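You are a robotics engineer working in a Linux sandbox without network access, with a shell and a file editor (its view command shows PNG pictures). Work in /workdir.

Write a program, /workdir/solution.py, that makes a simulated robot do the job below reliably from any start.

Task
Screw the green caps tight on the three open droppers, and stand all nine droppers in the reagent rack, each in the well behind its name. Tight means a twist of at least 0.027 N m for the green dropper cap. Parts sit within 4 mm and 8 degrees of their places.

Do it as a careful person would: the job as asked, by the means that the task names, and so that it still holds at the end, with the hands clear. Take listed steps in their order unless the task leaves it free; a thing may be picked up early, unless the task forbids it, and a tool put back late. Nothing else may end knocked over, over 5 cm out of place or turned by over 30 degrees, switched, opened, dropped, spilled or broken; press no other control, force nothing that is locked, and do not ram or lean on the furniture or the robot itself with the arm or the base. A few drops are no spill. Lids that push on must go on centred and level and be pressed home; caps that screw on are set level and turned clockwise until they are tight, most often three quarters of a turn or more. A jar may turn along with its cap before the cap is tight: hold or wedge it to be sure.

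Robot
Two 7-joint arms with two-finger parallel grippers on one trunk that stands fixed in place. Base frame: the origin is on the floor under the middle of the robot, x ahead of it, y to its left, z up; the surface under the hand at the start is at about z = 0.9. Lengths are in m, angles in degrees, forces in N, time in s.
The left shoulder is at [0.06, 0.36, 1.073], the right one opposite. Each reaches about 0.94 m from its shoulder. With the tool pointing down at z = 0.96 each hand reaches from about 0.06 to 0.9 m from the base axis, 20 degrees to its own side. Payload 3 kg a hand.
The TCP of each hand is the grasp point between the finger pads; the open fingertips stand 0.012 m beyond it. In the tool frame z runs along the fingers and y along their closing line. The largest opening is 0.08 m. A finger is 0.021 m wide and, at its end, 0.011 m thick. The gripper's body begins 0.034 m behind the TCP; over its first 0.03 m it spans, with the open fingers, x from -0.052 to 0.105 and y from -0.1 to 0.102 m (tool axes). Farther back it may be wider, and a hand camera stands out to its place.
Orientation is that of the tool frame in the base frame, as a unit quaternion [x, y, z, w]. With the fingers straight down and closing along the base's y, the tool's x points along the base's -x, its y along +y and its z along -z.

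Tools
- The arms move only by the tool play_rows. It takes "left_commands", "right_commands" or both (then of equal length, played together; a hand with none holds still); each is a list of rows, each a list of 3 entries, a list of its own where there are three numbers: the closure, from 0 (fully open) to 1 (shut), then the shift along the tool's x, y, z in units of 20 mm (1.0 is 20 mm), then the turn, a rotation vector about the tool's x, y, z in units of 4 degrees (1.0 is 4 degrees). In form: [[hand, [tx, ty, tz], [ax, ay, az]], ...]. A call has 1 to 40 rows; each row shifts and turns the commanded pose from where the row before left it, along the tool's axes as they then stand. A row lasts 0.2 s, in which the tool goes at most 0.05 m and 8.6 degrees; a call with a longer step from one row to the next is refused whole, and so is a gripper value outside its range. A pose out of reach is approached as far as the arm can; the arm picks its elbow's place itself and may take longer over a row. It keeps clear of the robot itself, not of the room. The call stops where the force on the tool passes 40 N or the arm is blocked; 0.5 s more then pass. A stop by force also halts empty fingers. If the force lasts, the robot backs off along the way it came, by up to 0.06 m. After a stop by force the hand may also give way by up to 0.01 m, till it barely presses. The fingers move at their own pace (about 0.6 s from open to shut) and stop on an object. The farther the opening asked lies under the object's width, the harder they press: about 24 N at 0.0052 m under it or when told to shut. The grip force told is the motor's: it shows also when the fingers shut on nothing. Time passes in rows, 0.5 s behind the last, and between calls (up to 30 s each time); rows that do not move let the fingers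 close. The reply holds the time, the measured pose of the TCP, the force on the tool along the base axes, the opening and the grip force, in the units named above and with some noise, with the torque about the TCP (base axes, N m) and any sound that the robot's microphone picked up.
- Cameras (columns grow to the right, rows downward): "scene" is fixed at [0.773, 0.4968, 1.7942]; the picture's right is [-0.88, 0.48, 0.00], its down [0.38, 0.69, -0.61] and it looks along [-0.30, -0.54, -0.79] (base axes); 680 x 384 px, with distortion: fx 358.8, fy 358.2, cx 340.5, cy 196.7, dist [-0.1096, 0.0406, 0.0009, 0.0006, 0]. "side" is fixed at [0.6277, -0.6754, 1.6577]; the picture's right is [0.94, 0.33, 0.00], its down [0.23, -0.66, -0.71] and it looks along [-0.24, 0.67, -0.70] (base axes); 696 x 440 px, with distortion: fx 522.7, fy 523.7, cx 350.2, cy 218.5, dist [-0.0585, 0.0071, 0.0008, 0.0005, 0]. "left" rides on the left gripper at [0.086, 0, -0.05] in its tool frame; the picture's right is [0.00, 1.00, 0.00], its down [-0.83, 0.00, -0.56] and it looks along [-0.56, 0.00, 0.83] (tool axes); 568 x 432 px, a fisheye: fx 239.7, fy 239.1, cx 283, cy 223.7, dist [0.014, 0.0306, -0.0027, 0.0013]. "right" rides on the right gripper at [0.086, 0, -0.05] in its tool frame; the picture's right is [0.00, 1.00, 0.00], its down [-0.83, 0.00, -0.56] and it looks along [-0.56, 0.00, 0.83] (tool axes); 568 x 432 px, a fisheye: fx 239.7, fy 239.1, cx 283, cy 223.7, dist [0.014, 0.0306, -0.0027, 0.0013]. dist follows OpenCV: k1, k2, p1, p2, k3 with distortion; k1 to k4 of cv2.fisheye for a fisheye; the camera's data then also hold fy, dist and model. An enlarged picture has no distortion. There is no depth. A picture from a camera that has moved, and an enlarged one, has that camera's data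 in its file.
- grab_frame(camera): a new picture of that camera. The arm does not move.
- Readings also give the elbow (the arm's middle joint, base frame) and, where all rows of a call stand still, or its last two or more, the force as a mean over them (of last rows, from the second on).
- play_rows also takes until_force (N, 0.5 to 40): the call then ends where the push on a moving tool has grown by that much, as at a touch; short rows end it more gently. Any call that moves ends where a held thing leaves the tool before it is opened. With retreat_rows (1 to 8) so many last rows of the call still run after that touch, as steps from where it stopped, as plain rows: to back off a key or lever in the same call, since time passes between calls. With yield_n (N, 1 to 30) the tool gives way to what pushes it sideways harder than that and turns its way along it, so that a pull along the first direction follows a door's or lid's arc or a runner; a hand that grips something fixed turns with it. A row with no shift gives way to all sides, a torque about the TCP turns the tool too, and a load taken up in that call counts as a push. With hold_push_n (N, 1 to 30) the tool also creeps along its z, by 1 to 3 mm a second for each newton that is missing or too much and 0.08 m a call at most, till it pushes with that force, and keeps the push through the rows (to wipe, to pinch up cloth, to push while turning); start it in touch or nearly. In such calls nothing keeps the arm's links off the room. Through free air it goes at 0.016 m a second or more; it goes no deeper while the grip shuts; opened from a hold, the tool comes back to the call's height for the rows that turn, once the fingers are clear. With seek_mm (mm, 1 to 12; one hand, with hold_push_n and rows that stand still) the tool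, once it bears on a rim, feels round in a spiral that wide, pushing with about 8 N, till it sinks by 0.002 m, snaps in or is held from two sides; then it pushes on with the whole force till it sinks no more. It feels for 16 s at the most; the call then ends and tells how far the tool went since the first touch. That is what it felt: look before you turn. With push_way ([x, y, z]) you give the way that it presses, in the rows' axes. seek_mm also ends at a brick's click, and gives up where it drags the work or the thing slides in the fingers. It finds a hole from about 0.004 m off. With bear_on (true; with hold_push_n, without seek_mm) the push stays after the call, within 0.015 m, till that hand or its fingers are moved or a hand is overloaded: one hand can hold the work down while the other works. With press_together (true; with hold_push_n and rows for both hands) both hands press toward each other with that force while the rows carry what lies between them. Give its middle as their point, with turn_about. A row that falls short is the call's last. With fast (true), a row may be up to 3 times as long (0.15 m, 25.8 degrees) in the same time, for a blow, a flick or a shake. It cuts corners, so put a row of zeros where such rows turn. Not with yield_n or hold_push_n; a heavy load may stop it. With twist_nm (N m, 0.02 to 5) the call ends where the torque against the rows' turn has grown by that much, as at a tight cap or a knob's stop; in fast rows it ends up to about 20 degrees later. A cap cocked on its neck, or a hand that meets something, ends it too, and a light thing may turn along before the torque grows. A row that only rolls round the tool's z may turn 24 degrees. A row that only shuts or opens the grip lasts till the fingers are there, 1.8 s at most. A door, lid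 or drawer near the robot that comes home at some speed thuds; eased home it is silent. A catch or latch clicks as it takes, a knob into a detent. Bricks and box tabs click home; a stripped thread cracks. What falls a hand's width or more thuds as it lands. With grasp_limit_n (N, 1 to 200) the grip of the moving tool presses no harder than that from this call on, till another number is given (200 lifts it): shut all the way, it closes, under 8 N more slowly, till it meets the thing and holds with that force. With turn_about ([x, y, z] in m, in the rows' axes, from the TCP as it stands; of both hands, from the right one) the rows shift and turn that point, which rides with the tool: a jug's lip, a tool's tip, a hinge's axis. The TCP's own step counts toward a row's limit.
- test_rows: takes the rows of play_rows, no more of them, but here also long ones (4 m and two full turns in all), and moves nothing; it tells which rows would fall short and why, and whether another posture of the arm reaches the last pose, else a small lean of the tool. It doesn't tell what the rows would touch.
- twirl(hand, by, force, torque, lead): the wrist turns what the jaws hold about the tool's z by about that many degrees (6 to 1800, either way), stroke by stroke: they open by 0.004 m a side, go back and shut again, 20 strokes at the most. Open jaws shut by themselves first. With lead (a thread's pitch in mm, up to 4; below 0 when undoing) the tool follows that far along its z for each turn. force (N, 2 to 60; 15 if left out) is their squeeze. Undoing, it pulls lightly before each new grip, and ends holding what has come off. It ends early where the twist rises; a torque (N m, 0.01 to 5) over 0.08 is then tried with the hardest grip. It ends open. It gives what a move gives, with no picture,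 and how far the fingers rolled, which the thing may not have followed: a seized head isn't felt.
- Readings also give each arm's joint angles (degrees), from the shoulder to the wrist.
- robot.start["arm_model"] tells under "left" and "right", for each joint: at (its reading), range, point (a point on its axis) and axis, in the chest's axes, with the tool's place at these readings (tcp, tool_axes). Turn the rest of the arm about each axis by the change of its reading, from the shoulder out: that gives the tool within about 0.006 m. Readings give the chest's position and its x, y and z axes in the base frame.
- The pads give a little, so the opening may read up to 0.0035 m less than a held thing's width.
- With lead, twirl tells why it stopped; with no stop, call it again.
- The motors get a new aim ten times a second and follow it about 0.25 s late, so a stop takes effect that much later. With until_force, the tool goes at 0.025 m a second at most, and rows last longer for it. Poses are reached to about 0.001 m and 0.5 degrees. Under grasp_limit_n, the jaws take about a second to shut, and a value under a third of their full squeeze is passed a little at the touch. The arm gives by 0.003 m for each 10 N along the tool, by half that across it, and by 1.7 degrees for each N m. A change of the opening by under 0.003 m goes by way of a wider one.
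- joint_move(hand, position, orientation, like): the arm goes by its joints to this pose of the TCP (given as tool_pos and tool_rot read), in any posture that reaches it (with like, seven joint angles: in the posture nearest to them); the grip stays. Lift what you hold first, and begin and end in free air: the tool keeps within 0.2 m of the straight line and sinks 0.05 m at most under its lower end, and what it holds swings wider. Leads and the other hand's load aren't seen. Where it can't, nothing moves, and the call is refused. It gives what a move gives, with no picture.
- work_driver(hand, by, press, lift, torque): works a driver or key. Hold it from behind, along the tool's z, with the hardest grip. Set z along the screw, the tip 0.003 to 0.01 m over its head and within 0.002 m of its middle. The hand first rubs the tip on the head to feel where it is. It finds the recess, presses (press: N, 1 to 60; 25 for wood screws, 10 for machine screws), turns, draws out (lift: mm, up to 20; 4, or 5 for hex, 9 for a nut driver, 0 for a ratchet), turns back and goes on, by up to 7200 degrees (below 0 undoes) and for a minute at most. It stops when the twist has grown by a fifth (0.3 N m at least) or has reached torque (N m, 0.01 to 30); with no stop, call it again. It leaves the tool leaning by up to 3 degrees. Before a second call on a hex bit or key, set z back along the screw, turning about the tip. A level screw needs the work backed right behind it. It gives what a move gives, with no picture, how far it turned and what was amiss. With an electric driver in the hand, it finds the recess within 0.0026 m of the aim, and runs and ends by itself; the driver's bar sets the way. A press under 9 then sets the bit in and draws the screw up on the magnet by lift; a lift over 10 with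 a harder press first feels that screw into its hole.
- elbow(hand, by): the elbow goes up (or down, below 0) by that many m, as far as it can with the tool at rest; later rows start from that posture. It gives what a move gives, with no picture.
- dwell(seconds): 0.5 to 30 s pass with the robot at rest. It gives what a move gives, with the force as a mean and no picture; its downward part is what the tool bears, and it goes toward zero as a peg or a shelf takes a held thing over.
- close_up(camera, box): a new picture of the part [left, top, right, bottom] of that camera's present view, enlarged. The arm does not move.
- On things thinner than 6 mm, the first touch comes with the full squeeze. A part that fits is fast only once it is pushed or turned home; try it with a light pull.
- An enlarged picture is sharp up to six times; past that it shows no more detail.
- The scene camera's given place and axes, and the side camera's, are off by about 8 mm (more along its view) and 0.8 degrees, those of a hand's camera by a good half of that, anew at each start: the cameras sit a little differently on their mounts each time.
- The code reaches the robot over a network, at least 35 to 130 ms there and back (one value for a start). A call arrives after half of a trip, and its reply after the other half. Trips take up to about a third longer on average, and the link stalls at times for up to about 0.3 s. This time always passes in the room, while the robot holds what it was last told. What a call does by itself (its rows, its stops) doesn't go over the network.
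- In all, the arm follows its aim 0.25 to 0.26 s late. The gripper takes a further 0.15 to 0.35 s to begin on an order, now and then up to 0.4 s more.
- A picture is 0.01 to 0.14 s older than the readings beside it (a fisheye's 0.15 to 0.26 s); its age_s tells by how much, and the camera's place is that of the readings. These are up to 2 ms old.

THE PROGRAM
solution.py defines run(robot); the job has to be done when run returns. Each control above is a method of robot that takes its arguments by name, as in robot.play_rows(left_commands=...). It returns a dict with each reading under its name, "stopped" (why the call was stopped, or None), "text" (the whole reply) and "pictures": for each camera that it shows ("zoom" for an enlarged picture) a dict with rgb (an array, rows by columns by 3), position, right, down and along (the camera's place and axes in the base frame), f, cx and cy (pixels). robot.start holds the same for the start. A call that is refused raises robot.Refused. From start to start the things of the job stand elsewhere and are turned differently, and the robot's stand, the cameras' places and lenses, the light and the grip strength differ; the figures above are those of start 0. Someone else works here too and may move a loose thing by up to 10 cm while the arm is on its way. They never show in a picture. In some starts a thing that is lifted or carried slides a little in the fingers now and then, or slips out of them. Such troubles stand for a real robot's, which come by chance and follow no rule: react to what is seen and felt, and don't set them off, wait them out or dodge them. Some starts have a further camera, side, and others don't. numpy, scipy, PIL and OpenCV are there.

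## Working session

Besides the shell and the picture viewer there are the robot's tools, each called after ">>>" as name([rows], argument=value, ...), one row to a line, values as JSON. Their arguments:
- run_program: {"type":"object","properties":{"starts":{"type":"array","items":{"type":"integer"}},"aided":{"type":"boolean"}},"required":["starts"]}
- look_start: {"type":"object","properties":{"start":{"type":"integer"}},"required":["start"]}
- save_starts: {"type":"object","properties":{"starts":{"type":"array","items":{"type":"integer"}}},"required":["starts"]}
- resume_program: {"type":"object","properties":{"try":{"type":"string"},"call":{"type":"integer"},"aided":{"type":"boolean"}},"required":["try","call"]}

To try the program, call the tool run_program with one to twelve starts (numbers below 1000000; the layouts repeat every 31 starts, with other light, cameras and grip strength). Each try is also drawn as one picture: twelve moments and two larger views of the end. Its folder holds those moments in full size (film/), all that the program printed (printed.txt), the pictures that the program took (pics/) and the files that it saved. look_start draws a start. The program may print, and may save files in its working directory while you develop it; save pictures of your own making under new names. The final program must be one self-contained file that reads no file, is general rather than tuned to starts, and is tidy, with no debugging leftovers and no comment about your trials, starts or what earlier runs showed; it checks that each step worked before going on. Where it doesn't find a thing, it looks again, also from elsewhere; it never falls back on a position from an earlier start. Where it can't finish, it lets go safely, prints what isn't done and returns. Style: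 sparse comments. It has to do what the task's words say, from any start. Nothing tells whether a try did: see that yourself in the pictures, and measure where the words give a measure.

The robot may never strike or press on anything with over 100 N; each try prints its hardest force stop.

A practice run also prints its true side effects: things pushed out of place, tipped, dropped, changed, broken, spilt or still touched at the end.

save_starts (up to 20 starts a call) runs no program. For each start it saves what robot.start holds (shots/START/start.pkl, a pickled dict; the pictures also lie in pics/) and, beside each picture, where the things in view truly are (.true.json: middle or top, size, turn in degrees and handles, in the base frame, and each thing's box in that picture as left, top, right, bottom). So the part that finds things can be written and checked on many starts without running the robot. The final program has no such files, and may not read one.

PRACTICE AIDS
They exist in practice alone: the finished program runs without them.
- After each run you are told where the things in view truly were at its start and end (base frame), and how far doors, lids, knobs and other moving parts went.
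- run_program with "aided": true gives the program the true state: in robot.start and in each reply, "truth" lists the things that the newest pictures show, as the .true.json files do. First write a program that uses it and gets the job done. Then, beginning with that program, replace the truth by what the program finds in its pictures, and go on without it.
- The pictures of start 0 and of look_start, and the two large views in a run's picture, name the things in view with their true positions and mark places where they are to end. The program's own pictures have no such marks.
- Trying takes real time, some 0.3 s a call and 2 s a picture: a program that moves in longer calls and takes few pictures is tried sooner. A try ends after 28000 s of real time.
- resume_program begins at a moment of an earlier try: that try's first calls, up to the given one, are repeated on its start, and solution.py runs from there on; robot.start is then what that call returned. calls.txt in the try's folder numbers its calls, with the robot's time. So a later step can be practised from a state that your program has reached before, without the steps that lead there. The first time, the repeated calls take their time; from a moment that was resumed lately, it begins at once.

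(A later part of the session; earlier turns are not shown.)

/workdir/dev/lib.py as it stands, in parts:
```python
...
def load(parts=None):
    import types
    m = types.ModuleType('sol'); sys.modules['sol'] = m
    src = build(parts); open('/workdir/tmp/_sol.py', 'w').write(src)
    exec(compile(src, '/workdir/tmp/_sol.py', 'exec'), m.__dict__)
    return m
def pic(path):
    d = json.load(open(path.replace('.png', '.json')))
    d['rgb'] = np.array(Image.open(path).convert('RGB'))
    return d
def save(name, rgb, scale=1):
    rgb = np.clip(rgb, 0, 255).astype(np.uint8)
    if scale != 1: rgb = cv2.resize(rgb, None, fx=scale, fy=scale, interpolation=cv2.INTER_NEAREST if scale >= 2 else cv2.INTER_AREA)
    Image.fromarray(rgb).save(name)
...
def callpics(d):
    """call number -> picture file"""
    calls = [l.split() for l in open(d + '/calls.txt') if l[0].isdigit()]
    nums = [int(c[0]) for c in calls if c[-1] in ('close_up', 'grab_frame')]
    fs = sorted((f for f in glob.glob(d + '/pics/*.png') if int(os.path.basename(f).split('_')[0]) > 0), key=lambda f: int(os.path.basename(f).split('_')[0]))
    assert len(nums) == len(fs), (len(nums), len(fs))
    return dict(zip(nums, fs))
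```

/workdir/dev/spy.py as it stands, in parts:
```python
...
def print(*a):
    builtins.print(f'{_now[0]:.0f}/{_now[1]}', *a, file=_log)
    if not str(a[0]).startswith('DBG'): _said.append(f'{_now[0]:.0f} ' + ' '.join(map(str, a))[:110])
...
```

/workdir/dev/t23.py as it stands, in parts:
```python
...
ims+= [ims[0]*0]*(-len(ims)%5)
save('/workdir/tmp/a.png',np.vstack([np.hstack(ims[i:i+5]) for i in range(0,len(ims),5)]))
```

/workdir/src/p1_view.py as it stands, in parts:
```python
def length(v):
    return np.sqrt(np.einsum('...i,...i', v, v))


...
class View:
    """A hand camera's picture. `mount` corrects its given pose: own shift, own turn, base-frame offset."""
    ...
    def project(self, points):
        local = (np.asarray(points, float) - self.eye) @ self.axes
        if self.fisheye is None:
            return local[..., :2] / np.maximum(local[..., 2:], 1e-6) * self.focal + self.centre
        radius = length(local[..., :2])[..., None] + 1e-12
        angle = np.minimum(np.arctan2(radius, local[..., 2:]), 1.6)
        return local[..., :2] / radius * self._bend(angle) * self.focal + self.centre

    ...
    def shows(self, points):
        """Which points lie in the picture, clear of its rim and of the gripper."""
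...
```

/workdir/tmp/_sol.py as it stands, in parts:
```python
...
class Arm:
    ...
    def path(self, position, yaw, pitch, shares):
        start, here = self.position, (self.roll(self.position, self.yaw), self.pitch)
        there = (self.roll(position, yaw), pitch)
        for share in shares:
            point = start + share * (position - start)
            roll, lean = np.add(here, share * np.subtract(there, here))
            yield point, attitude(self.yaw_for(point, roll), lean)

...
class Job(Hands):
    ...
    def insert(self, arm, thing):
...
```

```bash
cd /workdir; cat src/p8_job.py
```

```text
# Where the left hand looks from (x, y, yaw, pitch); the right one's poses are mirrored.
LOOKOUTS = [((0.44, 0.08, 0, 0), (0.44, 0.36, 0, 0)), ((0.46, 0.38, 10, 0), (0.44, 0.08, 0, 0)),
            ((0.64, 0.42, 30, 0), (0.62, 0.08, 70, 10)), ((0.62, 0.08, 70, 0), (0.62, 0.38, 60, 0)),
            ((0.68, 0.08, -10, 0), (0.68, 0.36, -10, 0)), ((0.68, 0.36, -90, 0), (0.68, 0.08, -90, 0)),
            ((0.76, 0.32, -170, -10), (0.74, 0.06, -170, -15)), ((0.74, 0.06, -170, -15), (0.76, 0.32, -170, -10)),
            ((0.54, 0.18, -140, 0), (0.54, 0.28, -140, 0))]
LOOKOUT_HEIGHT = 1.17
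PITCHES = (0, -10, -20, -30, -40, 10, 18, 25)
WORKPLACE = np.array([0.46, 0.14])
WELL_FLOOR = 0.907
FINGERS = 0.012


class Hands:
    """Looking, picking up and putting down."""

    def __init__(self, robot):
        self.link = Link(robot)
        self.arms = self.link.arms
        self.room = self.active = self.held = None
        self.calibrated = False

    def look_around(self, variant):
        """Pictures from all over the counter; each variant takes them from somewhat other places."""
        views, tools = {arm: [] for arm in self.arms}, {arm: [] for arm in self.arms}
        shift, turn = (0.025 * heading(120 * variant) - [0.015, 0], 12 * (-1) ** variant) if variant else (0, 0)
        for arm in self.arms:
            self.rise(arm, LOOKOUT_HEIGHT)
        if self.active:
            self.park(self.active)
        for pair in LOOKOUTS:
            self.link.move({arm: (at(np.add((x, y), shift) * [1, arm.side], LOOKOUT_HEIGHT), (yaw + turn) * arm.side, pitch)
                            for arm, (x, y, yaw, pitch) in zip(self.arms, pair)})
            for arm in self.arms:
                views[arm].append(arm.view())
                tools[arm].append((arm.position, arm.axes))
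        self.link.move({arm: self.parking(arm) for arm in self.arms})
        if not self.calibrated:
            for arm in self.arms:
                mount = calibrate(views[arm], tools[arm])
                if mount is None:
                    raise Trouble(f'the {arm.hand} camera could not be calibrated')
                arm.mount = mount
            self.calibrated = True
        return Survey([view for arm in self.arms for view in views[arm]])

    @staticmethod
    def parking(arm):
        return np.array([0.36, 0.56 * arm.side, 1.24]), 0, 0

    def park(self, arm):
        self.rise(arm, 1.13)
        self.link.move({arm: self.parking(arm)})
        self.active = None

    def rise(self, arm, z):
        """Goes up to z; what is out of reach up there is made up by coming nearer."""
        if arm.position[2] < z - 0.004:
            goal = at(arm.position, z)
            goal[:2] += min(arm.slack(goal, arm.yaw, arm.pitch), 0) * unit((goal - arm.shoulder)[:2]) * (z > 1.12)
            self.link.move({arm: (goal, arm.yaw, arm.pitch)}, step=0.03)

    def hover(self, arm, point, yaw, pitch=0.0):
        """Brings the hand over the point, as low as is safe."""
        if self.active not in (None, arm):
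            self.park(self.active)
        self.active = arm
        hang = max(FINGERS, arm.position[2] - self.carried(arm).base[2]) if self.held else FINGERS
        low = max(self.room.safe_height(point, point, hang, [self.held]), point[2])
        way = max(self.room.safe_height(arm.position, point, hang, [self.held]), low)
        self.rise(arm, way)
        self.link.move({arm: (at(point, way), yaw, pitch)}, step=0.04 if self.held else 0.06)
        if way > low + 0.01:
            self.link.move({arm: (at(point, low), yaw, pitch)}, step=0.03)

    def carried(self, arm):
        """The held thing, brought up to date with the hand's pose."""
        thing = self.held
        offset, axis, side = self.hold
        thing.base, thing.axis, thing.side = arm.position + arm.axes @ offset, arm.axes @ axis, side + arm.yaw
        return thing

    def note_hold(self, arm, thing):
        self.held = thing
        self.hold = (thing.base - arm.position) @ arm.axes, thing.axis @ arm.axes, thing.side - arm.yaw

    def check_grip(self, arm, thing):
        if not -0.005 < arm.width - 2 * thing.grip_radius < 0.005:
            raise Trouble(f'the {thing} is not in the fingers')

    def inspect(self, arm, thing, earlier=()):
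        """Finds a thing on the counter again, from close by."""
        view = arm.zoom(thing.point(thing.height / 2), thing.height / 2 + 0.012)
        before = thing.base
        thing.locate([*earlier, view])
        print('DBG inspect', thing, ((thing.base - before) * 1000).round(1), round(thing.score, 2), round(thing.coloured(view), 2))
        if thing.score < 0.3 or (thing.kind != 'open' and thing.coloured(view) < 0.6):
            raise Trouble(f'the {thing} is no longer there')
        return view

    def inspect_held(self, arm):
        """Finds how the held thing sits in the fingers."""
        thing = self.carried(arm)
        self.check_grip(arm, thing)
        view = arm.zoom(thing.point(thing.height / 2), thing.height / 2 + 0.014)
        closing, before = arm.axes[:, 1], thing.base
        shifts = [0.003 * np.cross(closing, thing.axis), 0.008 * thing.axis, 0.001 * closing]
        thing.base, thing.axis, thing.score = fit([view], thing.shape, thing.base, thing.axis, shifts, [0.15 * closing], thing.grip_height)
        print('DBG held', thing, ((thing.base - before) @ arm.axes * 1000).round(1), np.degrees(thing.axis @ attitude(arm.yaw, 0))[:2].round(1), round(thing.score, 2))
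        self.note_hold(arm, thing)

    @staticmethod
    def opening(thing):
        return 2 * thing.grip_radius + 0.012

    def best(self, poses, liking=lambda arm, yaw, pitch: 0):
        """The roomiest pose; of equals, the most upright and the least trouble."""
        def merit(pose):
            arm, yaw, pitch, room = pose
            return min(room, 0.012) - 0.0001 * abs(pitch) - 0.002 * bool(pitch) + 0.0005 * (arm is self.active) + liking(*pose[:3])
        return max(poses, key=merit) if poses else None

    def grasp_for(self, thing, arms, pitches=PITCHES, without=()):
        poses = self.room.poses(arms, thing.point(thing.grip_height), self.opening(thing), thing.grip_height, [thing, *without], pitches)
        return self.best(poses, lambda arm, yaw, pitch: -4e-6 * abs(arm.roll(thing.base, yaw) - arm.roll(arm.position, arm.yaw)))

    def grasp(self, thing, pose):
        arm, yaw, pitch, room = pose
        print('DBG grasp', thing, arm.hand, yaw, pitch, round(room, 4), self.link.reading['time_s'])
        self.hover(arm, thing.point(thing.height + 0.025), yaw, pitch)
        arm.open_to(self.opening(thing))
        self.inspect(arm, thing)
        grip = thing.point(thing.grip_height)
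        arm.settle(at(grip, arm.position[2]), yaw, pitch)
        for z in (grip[2] + 0.024, grip[2]):
            if arm.lower(z):
                raise Trouble(f'the hand met something over the {thing}')
            arm.settle(at(grip, z), yaw, pitch, 0.0015)
        arm.open_to(0)
        self.check_grip(arm, thing)
        thing.base = thing.base + arm.axes[:, 1] * ((arm.position - grip) @ arm.axes[:, 1])
        self.note_hold(arm, thing)
        return arm

    def tool_for(self, arm, base, yaw):
        """The TCP's place and pitch that stand the held thing upright on `base`."""
        offset, axis, _ = self.hold
        pitch = np.degrees(np.arctan2(-axis[0], -axis[2]))
        return base - attitude(yaw, pitch) @ offset, pitch

    def bring(self, arm, base, yaw):
        """Carries the held thing over the place."""
        point, pitch = self.tool_for(arm, base, yaw)
        self.hover(arm, point, yaw, pitch)
        self.inspect_held(arm)

    def align(self, arm, base, yaw, tolerance=0.001):
        """Lowers the held thing through free air till it hangs at `base`."""
        point, pitch = self.tool_for(arm, base, yaw)
        if arm.position[2] > point[2] + 0.003:
            arm.settle(at(point, arm.position[2]), yaw, pitch)
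            if arm.lower(point[2]):
                raise Trouble(f'the {self.held} met something')
        arm.settle(point, yaw, pitch, tolerance)

    def yaw_at(self, arm, base, liking):
        """The best yaw for setting the held thing down there."""
        thing = self.held
        pitch = self.tool_for(arm, base, 0)[1]
        poses = self.room.poses([arm], base + thing.grip_height * UP, self.opening(thing), thing.grip_height, [thing], [pitch], 0.0)
        if not poses:
            raise Trouble(f'there is no room to set down the {thing}')
        return self.best(poses, lambda arm, yaw, pitch: -2e-5 * abs(wrap(yaw - liking)))[1]

    def release(self, arm):
        thing = self.carried(arm)
        thing.axis = UP
        self.held = None
        arm.open_to(self.opening(thing))
        self.rise(arm, thing.point(thing.height + 0.025)[2])

    def reach_both(self, xy):
        return np.min([0.205 - abs(length(xy - arm.shoulder[:2]) - 0.53) for arm in self.arms], 0)

    def free_spot(self, near, gap, thing):
        """The nearest bare place that both hands reach from straight above."""
        free = self.room.free_cells(gap, [thing]) & (self.reach_both(CELLS) > 0.005)
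        if not free.any():
            raise Trouble(f'there is no free place for the {thing}')
        spots = CELLS[free]
        costs = length(spots - near[:2]) + 2 * np.maximum(self.room.edge + 0.15 - spots[:, 0], 0)
        return at(spots[np.argmin(costs)], TABLE)

    def set_down(self, arm, spot):
        thing = self.held
        swing = wrap(arm.yaw_for(spot, 0) - arm.yaw_for(arm.position, 0))
        yaw = self.yaw_at(arm, spot, arm.yaw + swing)
        self.bring(arm, spot, yaw)
        self.align(arm, spot + 0.006 * UP, yaw)
        touched = arm.lower(arm.position[2] - 0.014, 0.001, 2.5)
        print('DBG set down', touched, self.carried(arm).base.round(4))
        if not touched:
            raise Trouble(f'the {thing} does not stand on the counter')
        self.release(arm)
        thing.base[2] = TABLE

    def relocate(self, thing, near=WORKPLACE, gap=0.07, pose=None):
        pose = pose or self.grasp_for(thing, self.arms)
        if not pose:
            raise Trouble(f'no hand gets at the {thing}')
        spot = self.free_spot(near, gap, thing)
        self.set_down(self.grasp(thing, pose), spot)


class Job(Hands):
    def __init__(self, robot):
        super().__init__(robot)
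        self.rack = None
        self.racked, self.aimed = {}, set()
        self.things, self.unsure = [], False

    def survey(self, variant):
        survey = self.look_around(variant)
        rack = survey.rack()
        if rack is None:
            raise Trouble('the rack is not to be seen')
        rack.names = self.rack and self.rack.names
        self.rack, self.racked = rack, {}
        for name in self.aimed:
            print('DBG hole', name, round(survey.hole_depth(rack.well(name)), 2))
            if survey.hole_depth(rack.well(name)) < 0.35:
                self.racked[name] = Thing('capped', NAMES[name], at(rack.well(name), WELL_FLOOR))
                survey.explain(self.racked[name])
        known, self.things = self.things, survey.things(self.racked)
        for thing in self.things:
            thing.tight = thing.colour != 'green' or not self.unsure
            for old in known:
                if (old.kind, old.colour) == (thing.kind, thing.colour) and length(old.base - thing.base) < 0.004:
                    thing.name, thing.tight = old.name, old.tight

        self.room = Room(survey, rack, self.things + list(self.racked.values()))
        if not rack.names:
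            self.read_rack()

    def read_rack(self):
        rack = self.rack
        arm = min(self.arms, key=lambda arm: length(arm.shoulder[:2] - rack.centre))
        self.hover(arm, rack.points(np.array([0.05, 0])) + 0.16 * UP, wrap(rack.angle))
        scores = np.array([rack.read(arm.zoom(rack.points(well + Rack.LABEL), 0.033), index) for index, well in enumerate(Rack.WELLS)])
        wells, names = linear_sum_assignment(-scores)
        print('DBG rack', names, scores[wells, names].round(2), np.sort(scores)[:, -2].round(2))
        if scores[wells, names].min() < 0.4:
            raise Trouble('the names on the rack cannot be read')
        rack.names = [list(NAMES)[index] for index in names]

    def of_kind(self, kind):
        return [thing for thing in self.things if thing.kind == kind]

    def forget(self, thing):
        self.things.remove(thing)
        self.room.things.remove(thing)

    def in_way(self, thing):
        """A dropper that keeps the hands from the thing."""
        others = sorted((other for other in self.things if other is not thing and other.kind != 'cap'),
                        key=lambda other: other.distance(thing.base[:2]))
        for count in range(1, min(len(others), 5) + 1):
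            if self.grasp_for(thing, self.arms, without=others[:count]):
                return others[count - 1]
        raise Trouble(f'no hand gets at the {thing}')

    def take_cap(self, bottle):
        """Picks up a cap from straight above; one that only a leaning hand gets at is brought nearer first."""
        for _ in range(8):
            options = {self.grasp_for(cap, self.arms): cap for cap in self.of_kind('cap')}
            pose = self.best([pose for pose in options if pose])
            if not pose:
                self.relocate(self.in_way(options[None]))
            elif pose[2]:
                self.relocate(options[pose], bottle.base, 0.06, pose)
            else:
                return self.grasp(options[pose], pose)
        raise Trouble('no hand gets at a cap')

    def seat(self, arm, bottle):
        """Sets the held cap on the bottle's neck; one that lands on the neck's rim is lifted and set anew."""
        yaw = arm.yaw_for(bottle.base, -45 * arm.side + 145)
        for _ in range(3):
            self.bring(arm, bottle.point(0.097), yaw - 90)
            views = [self.inspect(arm, bottle)]
            self.bring(arm, bottle.point(0.097), yaw)
            self.inspect(arm, bottle, views)
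            for miss in (0, 0.0008, -0.0008):
                self.align(arm, bottle.point(0.0715) + at(miss * heading(yaw), 0), yaw, 0.0003)
                before = self.carried(arm).base - bottle.base
                touched = arm.lower(arm.position[2] - 0.016, 0.001, 3.0)
                rim = self.carried(arm).base - bottle.base
                print('DBG seat', touched, (before * 1000).round(1), (rim * 1000).round(1), arm.read('wrist_force'))
                if touched and rim[2] < 0.0645:
                    return
                arm.shift(UP * (0.0715 - rim[2]))
        raise Trouble(f'the cap does not go onto the {bottle}')

    def twist(self, arm, degrees, step, push):
        """Turns clockwise while pressing the bottle onto the counter; tells how far, and whether it met the tight stop."""
        start = arm.roll(arm.position, arm.yaw)
        count = min(int(degrees / step), 36)
        centre = [*self.hold[0][:2], 0.0]
        reply = arm.play([arm.row()] * 4 + [arm.row(turn=(0, 0, step))] * count, hold_push_n=push, twist_nm=0.04, turn_about=centre)
        turned = start - arm.roll(arm.position, arm.yaw)
        print('DBG twist', round(turned), reply['stopped'], arm.position.round(4), arm.read('wrist_force'), arm.read('wrist_torque'))
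        return turned, bool(reply['stopped'])

    def regrip(self, arm, bottle):
        yaw = arm.yaw_for(bottle.base, -45 * arm.side + 100)
        axis = arm.position + arm.axes @ [*self.hold[0][:2], 0]
        grip = at(axis, bottle.point(bottle.grip_height)[2])
        arm.open_to(self.opening(bottle))
        self.link.move({arm: (grip, yaw, 0)})
        arm.settle(grip, yaw, 0, 0.0005)
        arm.open_to(0)
        self.check_grip(arm, bottle)
        self.hold = np.zeros(3), self.hold[1], 0

    def tighten(self, arm, bottle):
        total, stops = 0, 0
        while total < 1100:
            left = arm.roll(arm.position, arm.yaw) + 45 * arm.side + 148
            if left < 40:
                self.regrip(arm, bottle)
                continue
            turned, stopped = self.twist(arm, left, 7 if total < 100 else 4, 13 if total < 500 else 20)
            total += max(turned, 10)
            stops = (stops if turned < 25 else 0) + 1 if stopped else 0
            if stops == 2:
                break
        arm.open_to(self.opening(bottle))
        self.rise(arm, bottle.point(bottle.height + 0.025)[2])
        view = self.inspect(arm, bottle)
        body = fit([view], BODY, bottle.base, UP, [(0.002, 0, 0), (0, 0.002, 0)])[0]
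        gap = fit([view], cap_shape(RIM_HEIGHT), body, UP, [0.005 * UP, 0.001 * arm.axes[:, 1]])[0][2] - body[2]
        print('DBG tight', total, stops, round(gap * 1000, 1))
        if stops < 2:
            raise Trouble(f'the cap of the {bottle} does not get tight')
        bottle.tight = True
        self.unsure = not all(thing.tight for thing in self.of_kind('capped'))

    def cap_all(self):
        for bottle in self.of_kind('capped'):
            if not bottle.tight:
                self.clear_for_turning(bottle)
                arm = self.grasp(bottle, self.grasp_for(bottle, self.arms, [0]))
                self.held = None
                self.tighten(arm, bottle)
        bottles = sorted(self.of_kind('open'), key=lambda thing: thing.base[0])
        for bottle in bottles:
            self.clear_for_turning(bottle)
        for bottle in bottles[:len(self.of_kind('cap'))]:
            arm = self.take_cap(bottle)
            self.seat(arm, bottle)
            self.forget(self.held)
            self.held, self.unsure, bottle.tight = None, True, False
            bottle.become('capped')
            self.tighten(arm, bottle)

    def clear_for_turning(self, bottle):
        if not self.room.free_cells(0.055, [bottle])[cell_of(bottle.base)] or self.reach_both(bottle.base[:2]) < 0:
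            self.relocate(bottle)

    def identify(self, thing):
        """Reads the dropper's name, going round it as far as needed."""
        given = set(self.racked) | {other.name for other in self.things}
        names = [name for name in NAMES if NAMES[name] == thing.colour and name not in given]
        if len(names) == 1:
            thing.name = names[0]
        views, tried = [], []
        while not thing.name and len(views) < 5:
            options = []
            for side in thing.side + np.arange(-180, 180, 10):
                point = at(thing.base[:2] + 0.025 * heading(side), 1.025)
                cost = abs(wrap(side - thing.side)) + sum(max(0, 90 - 3 * abs(wrap(side - old))) + 60 * (abs(wrap(side - old)) < 60) * (len(views) > 1) for old in tried)
                options += [(cost + 25 * (arm is not self.arms[1]), index, side, point) for index, arm in enumerate(self.arms)
                            if arm.slack(point + 0.02 * UP, side + 180) > 0.004]
            if not options:
                return
            _, index, side, point = min(options, key=lambda option: option[0])
            self.hover(self.arms[index], point, side + 180)
            views.append(self.inspect(self.arms[index], thing))
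            tried.append(side)
            name = thing.read(views[-1], [name for name in NAMES if NAMES[name] == thing.colour])
            thing.name = name if name in names else None
            side, band = thing.label_side(views)
            print('DBG side', thing.side, tried[-1], side, round(band, 3))
            thing.side = side if band > 0.03 else thing.side + 120

    def insert(self, arm, thing):
        rack = self.rack
        yaw = self.yaw_at(arm, at(rack.well(thing.name), WELL_FLOOR), rack.angle)
        self.bring(arm, rack.well(thing.name), yaw)
        before = rack.well(thing.name)
        score = rack.register([arm.view()], 0.0007, 0.007, np.arange(-2, 2.1, 0.5))
        print('DBG register', round(score, 2), ((rack.well(thing.name) - before) * 1000).round(1), yaw)
        if score < 0.4:
            raise Trouble('the rack is not where it was')
        self.aimed.add(thing.name)
        self.align(arm, rack.well(thing.name) + 0.005 * UP, yaw, 0.0006)
        touched = arm.lower(arm.position[2] - 0.04, 0.002, 5.0)
        print('DBG insert', touched, ((self.carried(arm).base - at(rack.well(thing.name), TABLE)) * 1000).round(1), arm.read('wrist_force'))
        if self.carried(arm).base[2] > WELL_FLOOR + 0.012:
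            reply = arm.play([arm.row()] * 3, hold_push_n=4, seek_mm=3)
            print('DBG seek', reply['stopped'], ((self.carried(arm).base - at(rack.well(thing.name), TABLE)) * 1000).round(1), arm.read('wrist_force'))
        if self.carried(arm).base[2] > WELL_FLOOR + 0.012:
            raise Trouble(f'the {thing} does not go into its well')
        self.release(arm)
        self.things.remove(thing)
        self.racked[thing.name] = thing

    def rack_all(self):
        arm = min(self.arms, key=lambda arm: length(arm.shoulder[:2] - self.rack.centre))
        for thing in sorted(self.of_kind('capped'), key=lambda thing: thing.base[0]):
            if self.grasp_for(thing, [arm], [0]):
                self.identify(thing)
            pose = thing.name and self.grasp_for(thing, [arm], [0])
            if not pose:
                self.relocate(thing)
                self.identify(thing)
                pose = self.grasp_for(thing, [arm], [0])
            if not (thing.name and pose):
                raise Trouble(f'the {thing} cannot be told or taken')
            self.insert(self.grasp(thing, pose), thing)

    def make_safe(self):
        """Sets down what is held, and leaves the hands open."""
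        arm = self.active
        if self.held:
            try:
                self.check_grip(arm, self.held)
                self.set_down(arm, self.free_spot(WORKPLACE, 0.07, self.held))
            except Trouble as trouble:
                print(trouble)
        self.held = None
        if arm:
            arm.open_to(0.036)

    def undone(self):
        return [name for name in NAMES if name not in self.racked]


def run(robot):
    job = Job(robot)
    for attempt in range(5):
        try:
            job.survey(attempt)
            if not job.undone():
                print('All nine droppers stand in the rack.')
                return
            job.cap_all()
            if not job.of_kind('open'):
                job.rack_all()
        except Trouble as trouble:
            print('Trouble:', trouble)
            job.make_safe()
    print('Not done:', job.undone())
```

```bash
cd /workdir; cat dev/lib.py dev/spy.py dev/mk.py dev/held.py dev/t35.py dev/e11.py dev/lg.sh dev/tr.py
```

```text
import glob, json, os, sys, pickle, time
import numpy as np, cv2
from PIL import Image
def build(parts=None):
    files = sorted(glob.glob('/workdir/src/p*.py'))
    if parts: files = [f for f in files if os.path.basename(f)[:2] in parts]
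    return ''.join(open(f).read() for f in files)
def load(parts=None):
    import types
    m = types.ModuleType('sol'); sys.modules['sol'] = m
    src = build(parts); open('/workdir/tmp/_sol.py', 'w').write(src)
    exec(compile(src, '/workdir/tmp/_sol.py', 'exec'), m.__dict__)
    return m
def pic(path):
    d = json.load(open(path.replace('.png', '.json')))
    d['rgb'] = np.array(Image.open(path).convert('RGB'))
    return d
def save(name, rgb, scale=1):
    rgb = np.clip(rgb, 0, 255).astype(np.uint8)
    if scale != 1: rgb = cv2.resize(rgb, None, fx=scale, fy=scale, interpolation=cv2.INTER_NEAREST if scale >= 2 else cv2.INTER_AREA)
    Image.fromarray(rgb).save(name)
def survey(S, st):
    run = '011' if st in (1, 3, 12, 15) else '012'
    M = pickle.load(open('/workdir/tmp/mounts.pkl', 'rb'))
    V = [S.View(pic(f), M[st, h]) for h in S.HANDS for f in sorted(glob.glob(f'/workdir/runs/{run}_start{st}/pics/*_{h}.png'))[1:]]
    T = json.load(open(f'/workdir/runs/{run}_start{st}/truth.json'))
    return V, T
SETS = (0, 1, 3, 5, 9, 12, 15, 18, 22, 27)
SETS14 = (2,4,6,7,8,10,11,13,14,16,17)
def survey14(S, st):
    d = f'/workdir/runs/014_start{st}'
    M = pickle.load(open(d + '/mount.pkl', 'rb'))
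    V = [S.View(pic(f), M[h]) for h in S.HANDS for f in sorted(glob.glob(f'{d}/pics/*_{h}.png'))[1:10]]
    return V, json.load(open(d + '/truth.json'))
def anysurvey(S, st):
    return survey14(S, st) if st in SETS14 else survey(S, st)
class FakeLink:
    def __init__(s, S):
        start = pickle.load(open(sorted(glob.glob('/workdir/shots/*/start.pkl'))[0], 'rb'))
        class R: pass
        s.robot = R(); s.robot.start = start; s.reading = start
        s.arms = [S.Arm(s, h) for h in S.HANDS]
def callpics(d):
    """call number -> picture file"""
    calls = [l.split() for l in open(d + '/calls.txt') if l[0].isdigit()]
    nums = [int(c[0]) for c in calls if c[-1] in ('close_up', 'grab_frame')]
    fs = sorted((f for f in glob.glob(d + '/pics/*.png') if int(os.path.basename(f).split('_')[0]) > 0), key=lambda f: int(os.path.basename(f).split('_')[0]))
    assert len(nums) == len(fs), (len(nums), len(fs))
    return dict(zip(nums, fs))
import json, pickle, time, builtins
_run = run
_log = open('log.txt', 'w', buffering=1)
_now = [0.0, 0]
def print(*a):
    builtins.print(f'{_now[0]:.0f}/{_now[1]}', *a, file=_log)
    if not str(a[0]).startswith('DBG'): _said.append(f'{_now[0]:.0f} ' + ' '.join(map(str, a))[:110])
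_said = []
def run(robot):
    seen = []
    call = Link.call
    def spy(self, name, **a):
        _now[1] += 1
        r = call(self, name, **a)
        _now[0] = self.reading['time_s']
        if r.get('truth'): seen.append((_now[1], _now[0], r['truth']))
        if 'heard' in r.get('text', ''): print('DBG', [l for l in r['text'].splitlines() if 'heard' in l], self.arms[0].position.round(3), self.arms[1].position.round(3))
        if r.get('stopped') and 'left the tool' in r['stopped']: print('DBG left', a.get('until_force'), self.arms[0].position.round(3), self.arms[1].position.round(3))
        return r
    Link.call = spy
    survey = Job.survey
    def logged(self, variant):
        print('DBG survey begins', variant)
        try: survey(self, variant)
        finally: pickle.dump({a.hand: a.mount for a in self.arms}, open('mount.pkl', 'wb'))
        print('DBG survey', list(self.racked), [f'{t} {t.score:.2f}' for t in self.things])
    Job.survey = logged
    t0 = time.time()
    try: _run(robot)
    finally:
        json.dump(seen, open('truth.json', 'w'))
        builtins.print('\n'.join(_said[-4:]), '| real', round(time.time() - t0), 'cpu', round(time.process_time()))
import sys
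sys.path.insert(0,'/workdir/dev')
from lib import build
parts=sys.argv[1].split(',') if sys.argv[1]!='all' else None
src=build(parts)
for f in sys.argv[2:]: src+='\n\n'+open(f).read()
open('/workdir/solution.py','w').write(src)
compile(src,'solution.py','exec')
import sys,re; sys.path.insert(0,'/workdir/dev')
from lib import *
from scipy.spatial.transform import Rotation as Rot
def heldset(S,run='016'):
    out=[]
    for d in sorted(glob.glob(f'/workdir/runs/{run}_start*')):
        P=callpics(d); M=pickle.load(open(d+'/mount.pkl','rb')); st=int(d.split('start')[1])
        for l in open(d+'/log.txt'):
            m=re.match(r'(\d+)/(\d+) DBG grasp .*\) (\w+) (\S+) (\S+) ',l)
            if m: hand,pitch=m[3],float(m[5]); n=0
            m=re.match(r'(\d+)/(\d+) DBG held (.*) at \((\S+), (\S+)\) \[(.*)\] \[(.*)\] (\S+)',l)
            if not m: continue
            n+=1
            if n>1: continue
            kind='cap' if m[3].endswith('cap') else 'open' if 'open' in m[3] else 'capped'
            p=pic(P[int(m[2])]); v=S.View(p,M[hand])
            out.append(dict(st=st,call=int(m[2]),kind=kind,hand=hand,pitch=pitch,view=v,file=P[int(m[2])],mount=M[hand],d=d,old=(m[6],m[7])))
    return out
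def toolpose(h):
    start=pickle.load(open(f"/workdir/shots/{h['st']}/start.pkl",'rb'))
    p0=start['pictures'][h['hand']]; A0=Rot.from_quat(start[h['hand']+'_tool_rot']).as_matrix(); t0=np.array(start[h['hand']+'_tool_pos'])
    C0=np.array([p0[k] for k in('right','down','along')]).T
    # nearest full picture gives the camera axes; a zoom may keep them
    p=h['view'].picture; C=np.array([p[k] for k in('right','down','along')]).T
    return p,C,C0,A0,t0,p0
import sys; sys.path.insert(0,'/workdir/dev')
from held import *
S=load(); H=heldset(S)
res={}
for h in H:
    p,C,C0,A0,t0,p0=toolpose(h)
    A=C@C0.T@A0; tcp=np.array(p['position'])-A@A0.T@(p0['position']-t0)
    ax=A@S.attitude(0,h['pitch'])[2]
    t=S.Thing(h['kind'],'green',None,ax); t.base=tcp-t.grip_height*ax
    shape=t.shape+([('near',0.0125,0.0008)] if h['kind']!='cap' else [])
    y=A[:,1]; x=np.cross(y,ax)
    b,a,s=S.fit([h['view']],shape,t.base-0.005*ax,ax,[0.009*ax,0.001*y])
    b2,a2,s2=S.fit([h['view']],shape,b,ax,[0.002*x,0.003*ax,0.0005*y],[0.3*y],t.grip_height)
    r=(h['st'],h['call'],h['pitch'],round(-(b-t.base)@ax*1000,1),round((b-t.base)@y*1000,1),round(s,2),round(np.degrees(a2@x),1),round(s2/s,2))
    res.setdefault(h['kind'],[]).append(r)
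for k,R in res.items():
    a=np.array(R); print(k,len(R),'slide med/mad',np.median(a[:,3]),np.median(abs(a[:,3]-np.median(a[:,3]))),'y',a[:,4].mean().round(2),a[:,4].std().round(2),'score',np.percentile(a[:,5],[0,10,50]),'ratio',np.percentile(a[:,7],[50,90,100]))
    for r in R:
        if abs(r[3])>1.5 or r[7]>1.12: print('  ',*r)
import json, pickle, glob
def which(robot):
    for f in glob.glob('/workdir/shots/*/start.pkl'):
        if np.allclose(pickle.load(open(f, 'rb'))['left_tool_pos'], robot.start['left_tool_pos'], atol=0.0006): return int(f.split('/')[3])
def _probe(robot):
    job = Job(robot); st = which(robot); print('start', st)
    job.survey(0)
    if st == 3:
        thing = [t for t in job.things if t.colour == 'red'][0]
        job.relocate(thing, np.array([0.40, 0.22]), 0.07, job.grasp_for(thing, job.arms[:1]))
        arm = job.arms[0]; job.inspect(arm, thing); arm.open_to(0.033)
        for x, y in [(0, .07), (0, .1), (0, .115), (-.035, .1), (-.035, .07), (-.035, .04), (-.045, .07), (-.045, .04), (-.055, .04), (-.04, 0), (-.058, 0), (-.068, 0), (-.045, -.05), (-.035, -.09),
                     (.035, .09), (.04, .06), (.05, .06), (.05, .035), (.04, 0), (.06, 0), (.08, 0), (.1, 0), (.118, 0), (.09, .03), (.09, .045), (.09, -.03), (.05, -.05)]:
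            yaw = -90 if y >= 0 else 90
            yaw = -60
            p = thing.base - attitude(yaw, 0) @ [x, y, 0]
            job.rise(arm, 1.01); job.link.move({arm: (at(p, 1.01), yaw, 0)}); arm.settle(at(p, 1.01), yaw, 0)
            arm.shift(UP * -0.04); hit = arm.lower(0.917, 0.003, 2.0)
            print('DBG under', x, y, hit, round(0.9845 - arm.position[2], 4))
        job.rise(arm, 1.05); job.inspect(arm, thing)
        return
    rng = np.random.default_rng(st)
    caps = [t for t in job.of_kind('cap')]; opens = job.of_kind('open'); closed = job.of_kind('capped')
    rng.shuffle(closed)
    for k, thing in enumerate([opens[0], caps[0], closed[0], caps[1], closed[1], opens[1], closed[2]]):
        try:
            pose = job.grasp_for(thing, job.arms)
            if not pose: continue
            arm = job.grasp(thing, pose)
            if k in (2, 6): xy = job.rack.points(np.array([rng.uniform(-0.02, 0.05), rng.uniform(-0.1, 0.1)]))[:2]; drop = rng.uniform(0.045, 0.1)
            elif k in (0, 1): xy = np.array([rng.uniform(0.42, 0.5), rng.uniform(0.05, 0.35)]); drop = rng.uniform(0.03, 0.1)
            else: xy = thing.base[:2] + [-0.03, 0]; drop = 0.1
            job.hover(arm, at(xy, 0.9 + drop + thing.grip_height), arm.yaw + wrap(arm.yaw_for(xy, 0) - arm.yaw_for(arm.position, 0)), rng.uniform(-8, 8) + (25 * rng.choice([-1, 1]) if k in (0, 1, 3, 5) else 0))
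            print('DBG drop', thing, arm.position.round(3), round(arm.pitch))
            arm.open_to(0.05); job.held = None; job.link.call('dwell', seconds=1.5); job.rise(arm, 1.12)
        except Trouble as e:
            print('Trouble', e); job.held = None; job.active.open_to(0.05)
    job.survey(1)
    json.dump(job.link.reading.get('truth'), open('end.json', 'w'))
    for xy in ((0.42, 0.2), (0.62, 0.1), (0.42, -0.25)):
        arm = job.arms[0 if xy[1] > 0 else 1]; job.hover(arm, at(xy, 1.1), 0); arm.view()
def run(robot):
    try: _probe(robot)
    except Trouble as e: print('Trouble', e)
#!/bin/bash
# lg.sh run start from to
awk -F/ -v a=${3:-0} -v b=${4:-99999} '$1>=a && $1<=b' runs/$1_start$2/log.txt | sed 's/DBG //; s/stopped in row/row/; s/; the commanded pose is now the measured one//; s/(left hand): the torque grew by the amount asked/TQ/;s/(right hand): the torque grew by the amount asked/TQ/; s/ dropper at / /g; s/green /g./g' | cut -c1-${5:-170}
import json,sys
run,st,a,b=sys.argv[1:5]; pat=sys.argv[5] if len(sys.argv)>5 else 'dropper'
T=json.load(open(f'/workdir/runs/{run}_start{st}/truth.json')); last={}
import re
for call,t,things in T:
    names={}
    for q in things:
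        if re.search(pat,q['name']):
            key=(q['name'],tuple(round(v*400) for v in q['centre']),round(q.get('tilt',0)/4))
            if key not in last and int(a)<=t<=int(b): print(call,t,q['name'].replace(' dropper',''),q['centre'],q.get('yaw'),q.get('tilt'))
            last[key]=1
```

```bash
cd /workdir; for r in 015_start0 016_start1 016_start13 016_start16 016_start2 016_start22 016_start3 016_start4 016_start5 016_start6 016_start9 015_start10; do echo "== $r"; grep -n -E "left |heard|Trouble" runs/$r/log.txt | grep -v "DBG grasp" | grep -v "left hand): the torque" | cut -c1-200 | head -8; done; python3 - <<'E'
import json
for st in (4,6,7,8,11):
    T=json.load(open(f'/workdir/runs/017_start{st}/truth.json'))
    last={}
    for c,t,th in T:
        for q in th: last[q['name']]=q
    print(st)
    for n,q in last.items():
        if 'dropper' in n and (q.get('tilt',0)>5 or q['centre'][2]>0.975 or (q['centre'][2]<0.935 and 'cap' in n) or 0.945<q['centre'][2]<0.9705): print('  ',n,q['centre'],q.get('yaw'),q.get('tilt'))
E
```

```text
== 015_start0
== 016_start1
8:89/48 DBG ['heard: thud'] [0.358 0.559 1.242] [0.457 0.141 1.072]
9:89/48 DBG left None [0.358 0.559 1.242] [0.457 0.141 1.072]
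10:89/48 Trouble: a move was stopped: stopped in row 10 (right hand): the held thing left the tool; the commanded pose is now the measured one
58:434/236 Trouble: the left hand does not reach its place
== 016_start13
39:294/171 Trouble: the green cap at (0.854, 0.268) is not in the fingers
== 016_start16
24:193/107 Trouble: the hand met something over the green cap at (0.517, 0.022)
46:361/199 Trouble: the left hand does not reach its place
64:483/267 Trouble: no hand gets at the green cap at (0.881, 0.130)
67:523/298 Trouble: no hand gets at the green cap at (0.881, 0.130)
70:573/326 Trouble: no hand gets at the green cap at (0.881, 0.130)
== 016_start2
35:275/150 Trouble: the green cap at (0.450, -0.017) met something
46:386/216 Trouble: the green open dropper at (0.375, 0.172) is not in the fingers
61:503/283 Trouble: the green capped dropper at (0.372, 0.172) is not in the fingers
70:597/337 Trouble: the green cap at (0.315, 0.195) is no longer there
79:684/386 Trouble: the green cap at (0.450, 0.063) met something
== 016_start22
63:445/246 Trouble: the green cap at (0.493, -0.008) met something
69:505/281 Trouble: the green cap at (0.477, -0.019) is no longer there
74:563/316 Trouble: the green cap at (0.483, -0.022) is no longer there
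79:626/351 Trouble: the green cap at (0.477, -0.019) is no longer there
84:682/386 Trouble: the green cap at (0.477, -0.019) is no longer there
== 016_start3
== 016_start4
== 016_start5
== 016_start6
== 016_start9
== 015_start10
4
   alkalinity dye dropper [0.469, 0.124, 0.913] 26.0 90
   acid titrant dropper [0.676, 0.096, 0.913] -147.0 90
   dpd buffer dropper [0.34, -0.195, 0.943] -66.0 90
   dpd dye dropper [0.415, -0.227, 0.97] -107.0 0
   edta titrant dropper [0.609, -0.317, 0.913] 141.0 90
   green dropper cap [0.82, 0.027, 0.913] -64.0 0
   yellow dropper cap [0.312, -0.207, 0.943] -66.0 90
6
   alkalinity dye dropper [0.462, 0.255, 0.913] 41.0 90
   acid titrant dropper [0.6, 0.122, 0.913] 49.0 90
   dpd dye dropper [0.361, -0.259, 0.97] -72.0 0
   calcium buffer dropper [0.48, -0.226, 0.913] -90.0 90
   green dropper cap [0.982, 0.042, 0.911] -84.0 90
   yellow dropper cap [0.361, -0.259, 1.001] -72.0 0
   blue dropper cap [0.511, -0.226, 0.913] -90.0 90
7
   alkalinity dye dropper [0.471, 0.056, 0.913] -159.0 90
   dpd buffer dropper [0.223, -0.326, 0.913] -90.0 90
   phenol red dropper [0.366, -0.274, 0.97] -60.0 0
   calcium buffer dropper [0.745, -0.014, 0.913] 108.0 90
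   green dropper cap [0.789, 0.149, 0.911] -54.0 90
   red dropper cap [0.366, -0.274, 1.001] -60.0 0
   blue dropper cap [0.775, -0.005, 0.913] 108.0 90
8
   thiosulfate dropper [0.636, 0.156, 0.914] -123.0 90
   alkalinity dye dropper [0.552, 0.102, 0.913] -40.0 90
   dpd buffer dropper [0.311, -0.409, 0.943] -87.0 90
   phenol red dropper [0.35, -0.444, 0.942] 92.0 92
   green dropper cap [0.502, 0.08, 0.914] -105.0 180
   red dropper cap [0.319, -0.445, 0.941] 92.0 92
11
   alkalinity dye dropper [0.45, 0.315, 0.913] -130.0 90
   acid titrant dropper [0.65, 0.116, 0.913] 91.0 90
   dpd buffer dropper [0.504, -0.093, 0.913] -90.0 90
   calcium buffer dropper [0.375, -0.313, 0.97] -104.0 0
   calcium dye dropper [0.336, -0.338, 0.943] 164.0 90
   green dropper cap [0.792, 0.038, 0.913] -68.0 0
   blue dropper cap [0.375, -0.313, 1.001] -104.0 0grep: runs/015_start0/log.txt: No such file or directory
grep: runs/015_start10/log.txt: No such file or directory
```

```bash
cd /workdir; cat >> dev/lib.py <<'E'
def runsurveys(S, d):
    """the surveys of a run: list of (views, truth things by the end of that survey)"""
    P = callpics(d); M = pickle.load(open(d + '/mount.pkl', 'rb'))
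    T = json.load(open(d + '/truth.json')) if os.path.exists(d + '/truth.json') else []
    out = []
    for l in open(d + '/log.txt'):
        if 'survey begins' in l:
            c0 = int(l.split()[0].split('/')[1])
            cs = [c for c in sorted(P) if c > c0][:18]
            if len(cs) < 18 or any('zoom' in P[c] for c in cs): continue
            V = [S.View(pic(P[c]), M[h]) for h in S.HANDS for c in cs if P[c].endswith(f'_{h}.png')]
            things = {}
            for c, t, th in T:
                if c0 < c <= cs[-1]:
                    for q in th:
                        if not any(q['name'] == o['name'] and np.linalg.norm(np.subtract(q['centre'], o['centre'])) < 0.003 for o in things.values()): things[len(things)] = q
            out.append((V, list(things.values())))
    return out
E
cat > dev/t40.py <<'E'
import sys; sys.path.insert(0,'/workdir/dev')
from lib import *
S=load()
tiles=[]
for st in (4,6,7,8,11):
    V,T=runsurveys(S,f'/workdir/runs/017_start{st}')[1]
    print(st)
    for q in T:
        if 'dropper' in q['name'] and (q.get('tilt',0)>5 or q['centre'][2]>0.99 or (q['centre'][2]<0.935 and 'cap' in q['name'])):
            print('  ',q['name'],q['centre'],q.get('yaw'),q.get('tilt'))
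            if q['name']=='green dropper cap' or q['name'].split()[0] in('alkalinity','acid','thiosulfate'):
                c=np.array(q['centre'])
                vs=sorted([v for v in V if v.shows(c+np.outer([-.02,.02],S.UP)).all()],key=lambda v:S.length(v.eye-c))[:6]
                row=[]
                for v in vs:
                    p=v.project(c); h=int(v.focal[0]*(0.03 if 'cap' in q['name'] else 0.06)/S.length(v.eye-c))
                    im=cv2.getRectSubPix(v.rgb,(2*h,2*h),tuple(map(float,p)))
                    row.append(cv2.resize(im,(120,120),interpolation=cv2.INTER_CUBIC))
                row+=[np.zeros((120,120,3),np.uint8)]*(6-len(row))
                im=np.hstack(row); cv2.putText(im,f"{st} {q.get('tilt')}",(2,12),0,0.45,(255,0,0),1)
                tiles.append(im)
if len(tiles)%2: tiles.append(tiles[0]*0)
n=len(tiles)//2
save('/workdir/tmp/a.png',np.hstack([np.vstack(tiles[:n]),np.vstack(tiles[n:])]))
E
python3 dev/t40.py
```

```text
4
   alkalinity dye dropper [0.469, 0.124, 0.913] 26.0 90
   acid titrant dropper [0.676, 0.096, 0.913] -147.0 90
   dpd buffer dropper [0.34, -0.195, 0.943] -66.0 90
   edta titrant dropper [0.609, -0.317, 0.913] 141.0 90
   green dropper cap [0.503, 0.236, 0.914] -5.0 180
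   green dropper cap [0.7, 0.123, 0.911] -180.0 90
   green dropper cap [0.82, 0.027, 0.913] -64.0 0
   yellow dropper cap [0.415, -0.227, 1.001] -107.0 0
   yellow dropper cap [0.312, -0.207, 0.943] -66.0 90
   blue dropper cap [0.59, -0.341, 0.913] 141.0 90
6
   alkalinity dye dropper [0.462, 0.255, 0.913] 41.0 90
   acid titrant dropper [0.6, 0.122, 0.913] 49.0 90
   calcium buffer dropper [0.48, -0.226, 0.913] -90.0 90
   green dropper cap [0.82, 0.143, 0.913] -62.0 0
   green dropper cap [0.25, 0.035, 0.911] -80.0 90
   green dropper cap [0.982, 0.042, 0.911] -84.0 90
   yellow dropper cap [0.361, -0.259, 1.001] -72.0 0
   blue dropper cap [0.511, -0.226, 0.913] -90.0 90
7
   alkalinity dye dropper [0.471, 0.056, 0.913] -159.0 90
   dpd buffer dropper [0.223, -0.326, 0.913] -90.0 90
   calcium buffer dropper [0.745, -0.014, 0.913] 108.0 90
   green dropper cap [0.483, 0.301, 0.911] -97.0 89
   green dropper cap [0.733, 0.048, 0.913] -83.0 0
   green dropper cap [0.789, 0.149, 0.911] -54.0 90
   red dropper cap [0.366, -0.274, 1.001] -60.0 0
   yellow dropper cap [0.192, -0.326, 0.913] -89.0 90
8
   thiosulfate dropper [0.636, 0.156, 0.914] -123.0 90
   alkalinity dye dropper [0.552, 0.102, 0.913] -40.0 90
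   dpd buffer dropper [0.311, -0.409, 0.943] -87.0 90
   phenol red dropper [0.35, -0.444, 0.942] 92.0 92
   green dropper cap [0.721, 0.218, 0.911] 52.0 90
   green dropper cap [0.752, -0.062, 0.913] -101.0 0
   green dropper cap [0.502, 0.08, 0.914] -105.0 180
   red dropper cap [0.319, -0.445, 0.941] 92.0 92
   yellow dropper cap [0.28, -0.41, 0.943] -87.0 90
11
   alkalinity dye dropper [0.45, 0.315, 0.913] -130.0 90
   acid titrant dropper [0.65, 0.116, 0.913] 91.0 90
   dpd buffer dropper [0.504, -0.093, 0.913] -90.0 90
   calcium dye dropper [0.336, -0.338, 0.943] 164.0 90
   green dropper cap [0.489, 0.231, 0.911] -31.0 90
   green dropper cap [0.82, 0.188, 0.911] -107.0 90
   green dropper cap [0.792, 0.038, 0.913] -68.0 0
   blue dropper cap [0.375, -0.313, 1.001] -104.0 0
   blue dropper cap [0.326, -0.367, 0.943] 164.0 90
   yellow dropper cap [0.473, -0.093, 0.913] -90.0 90
```

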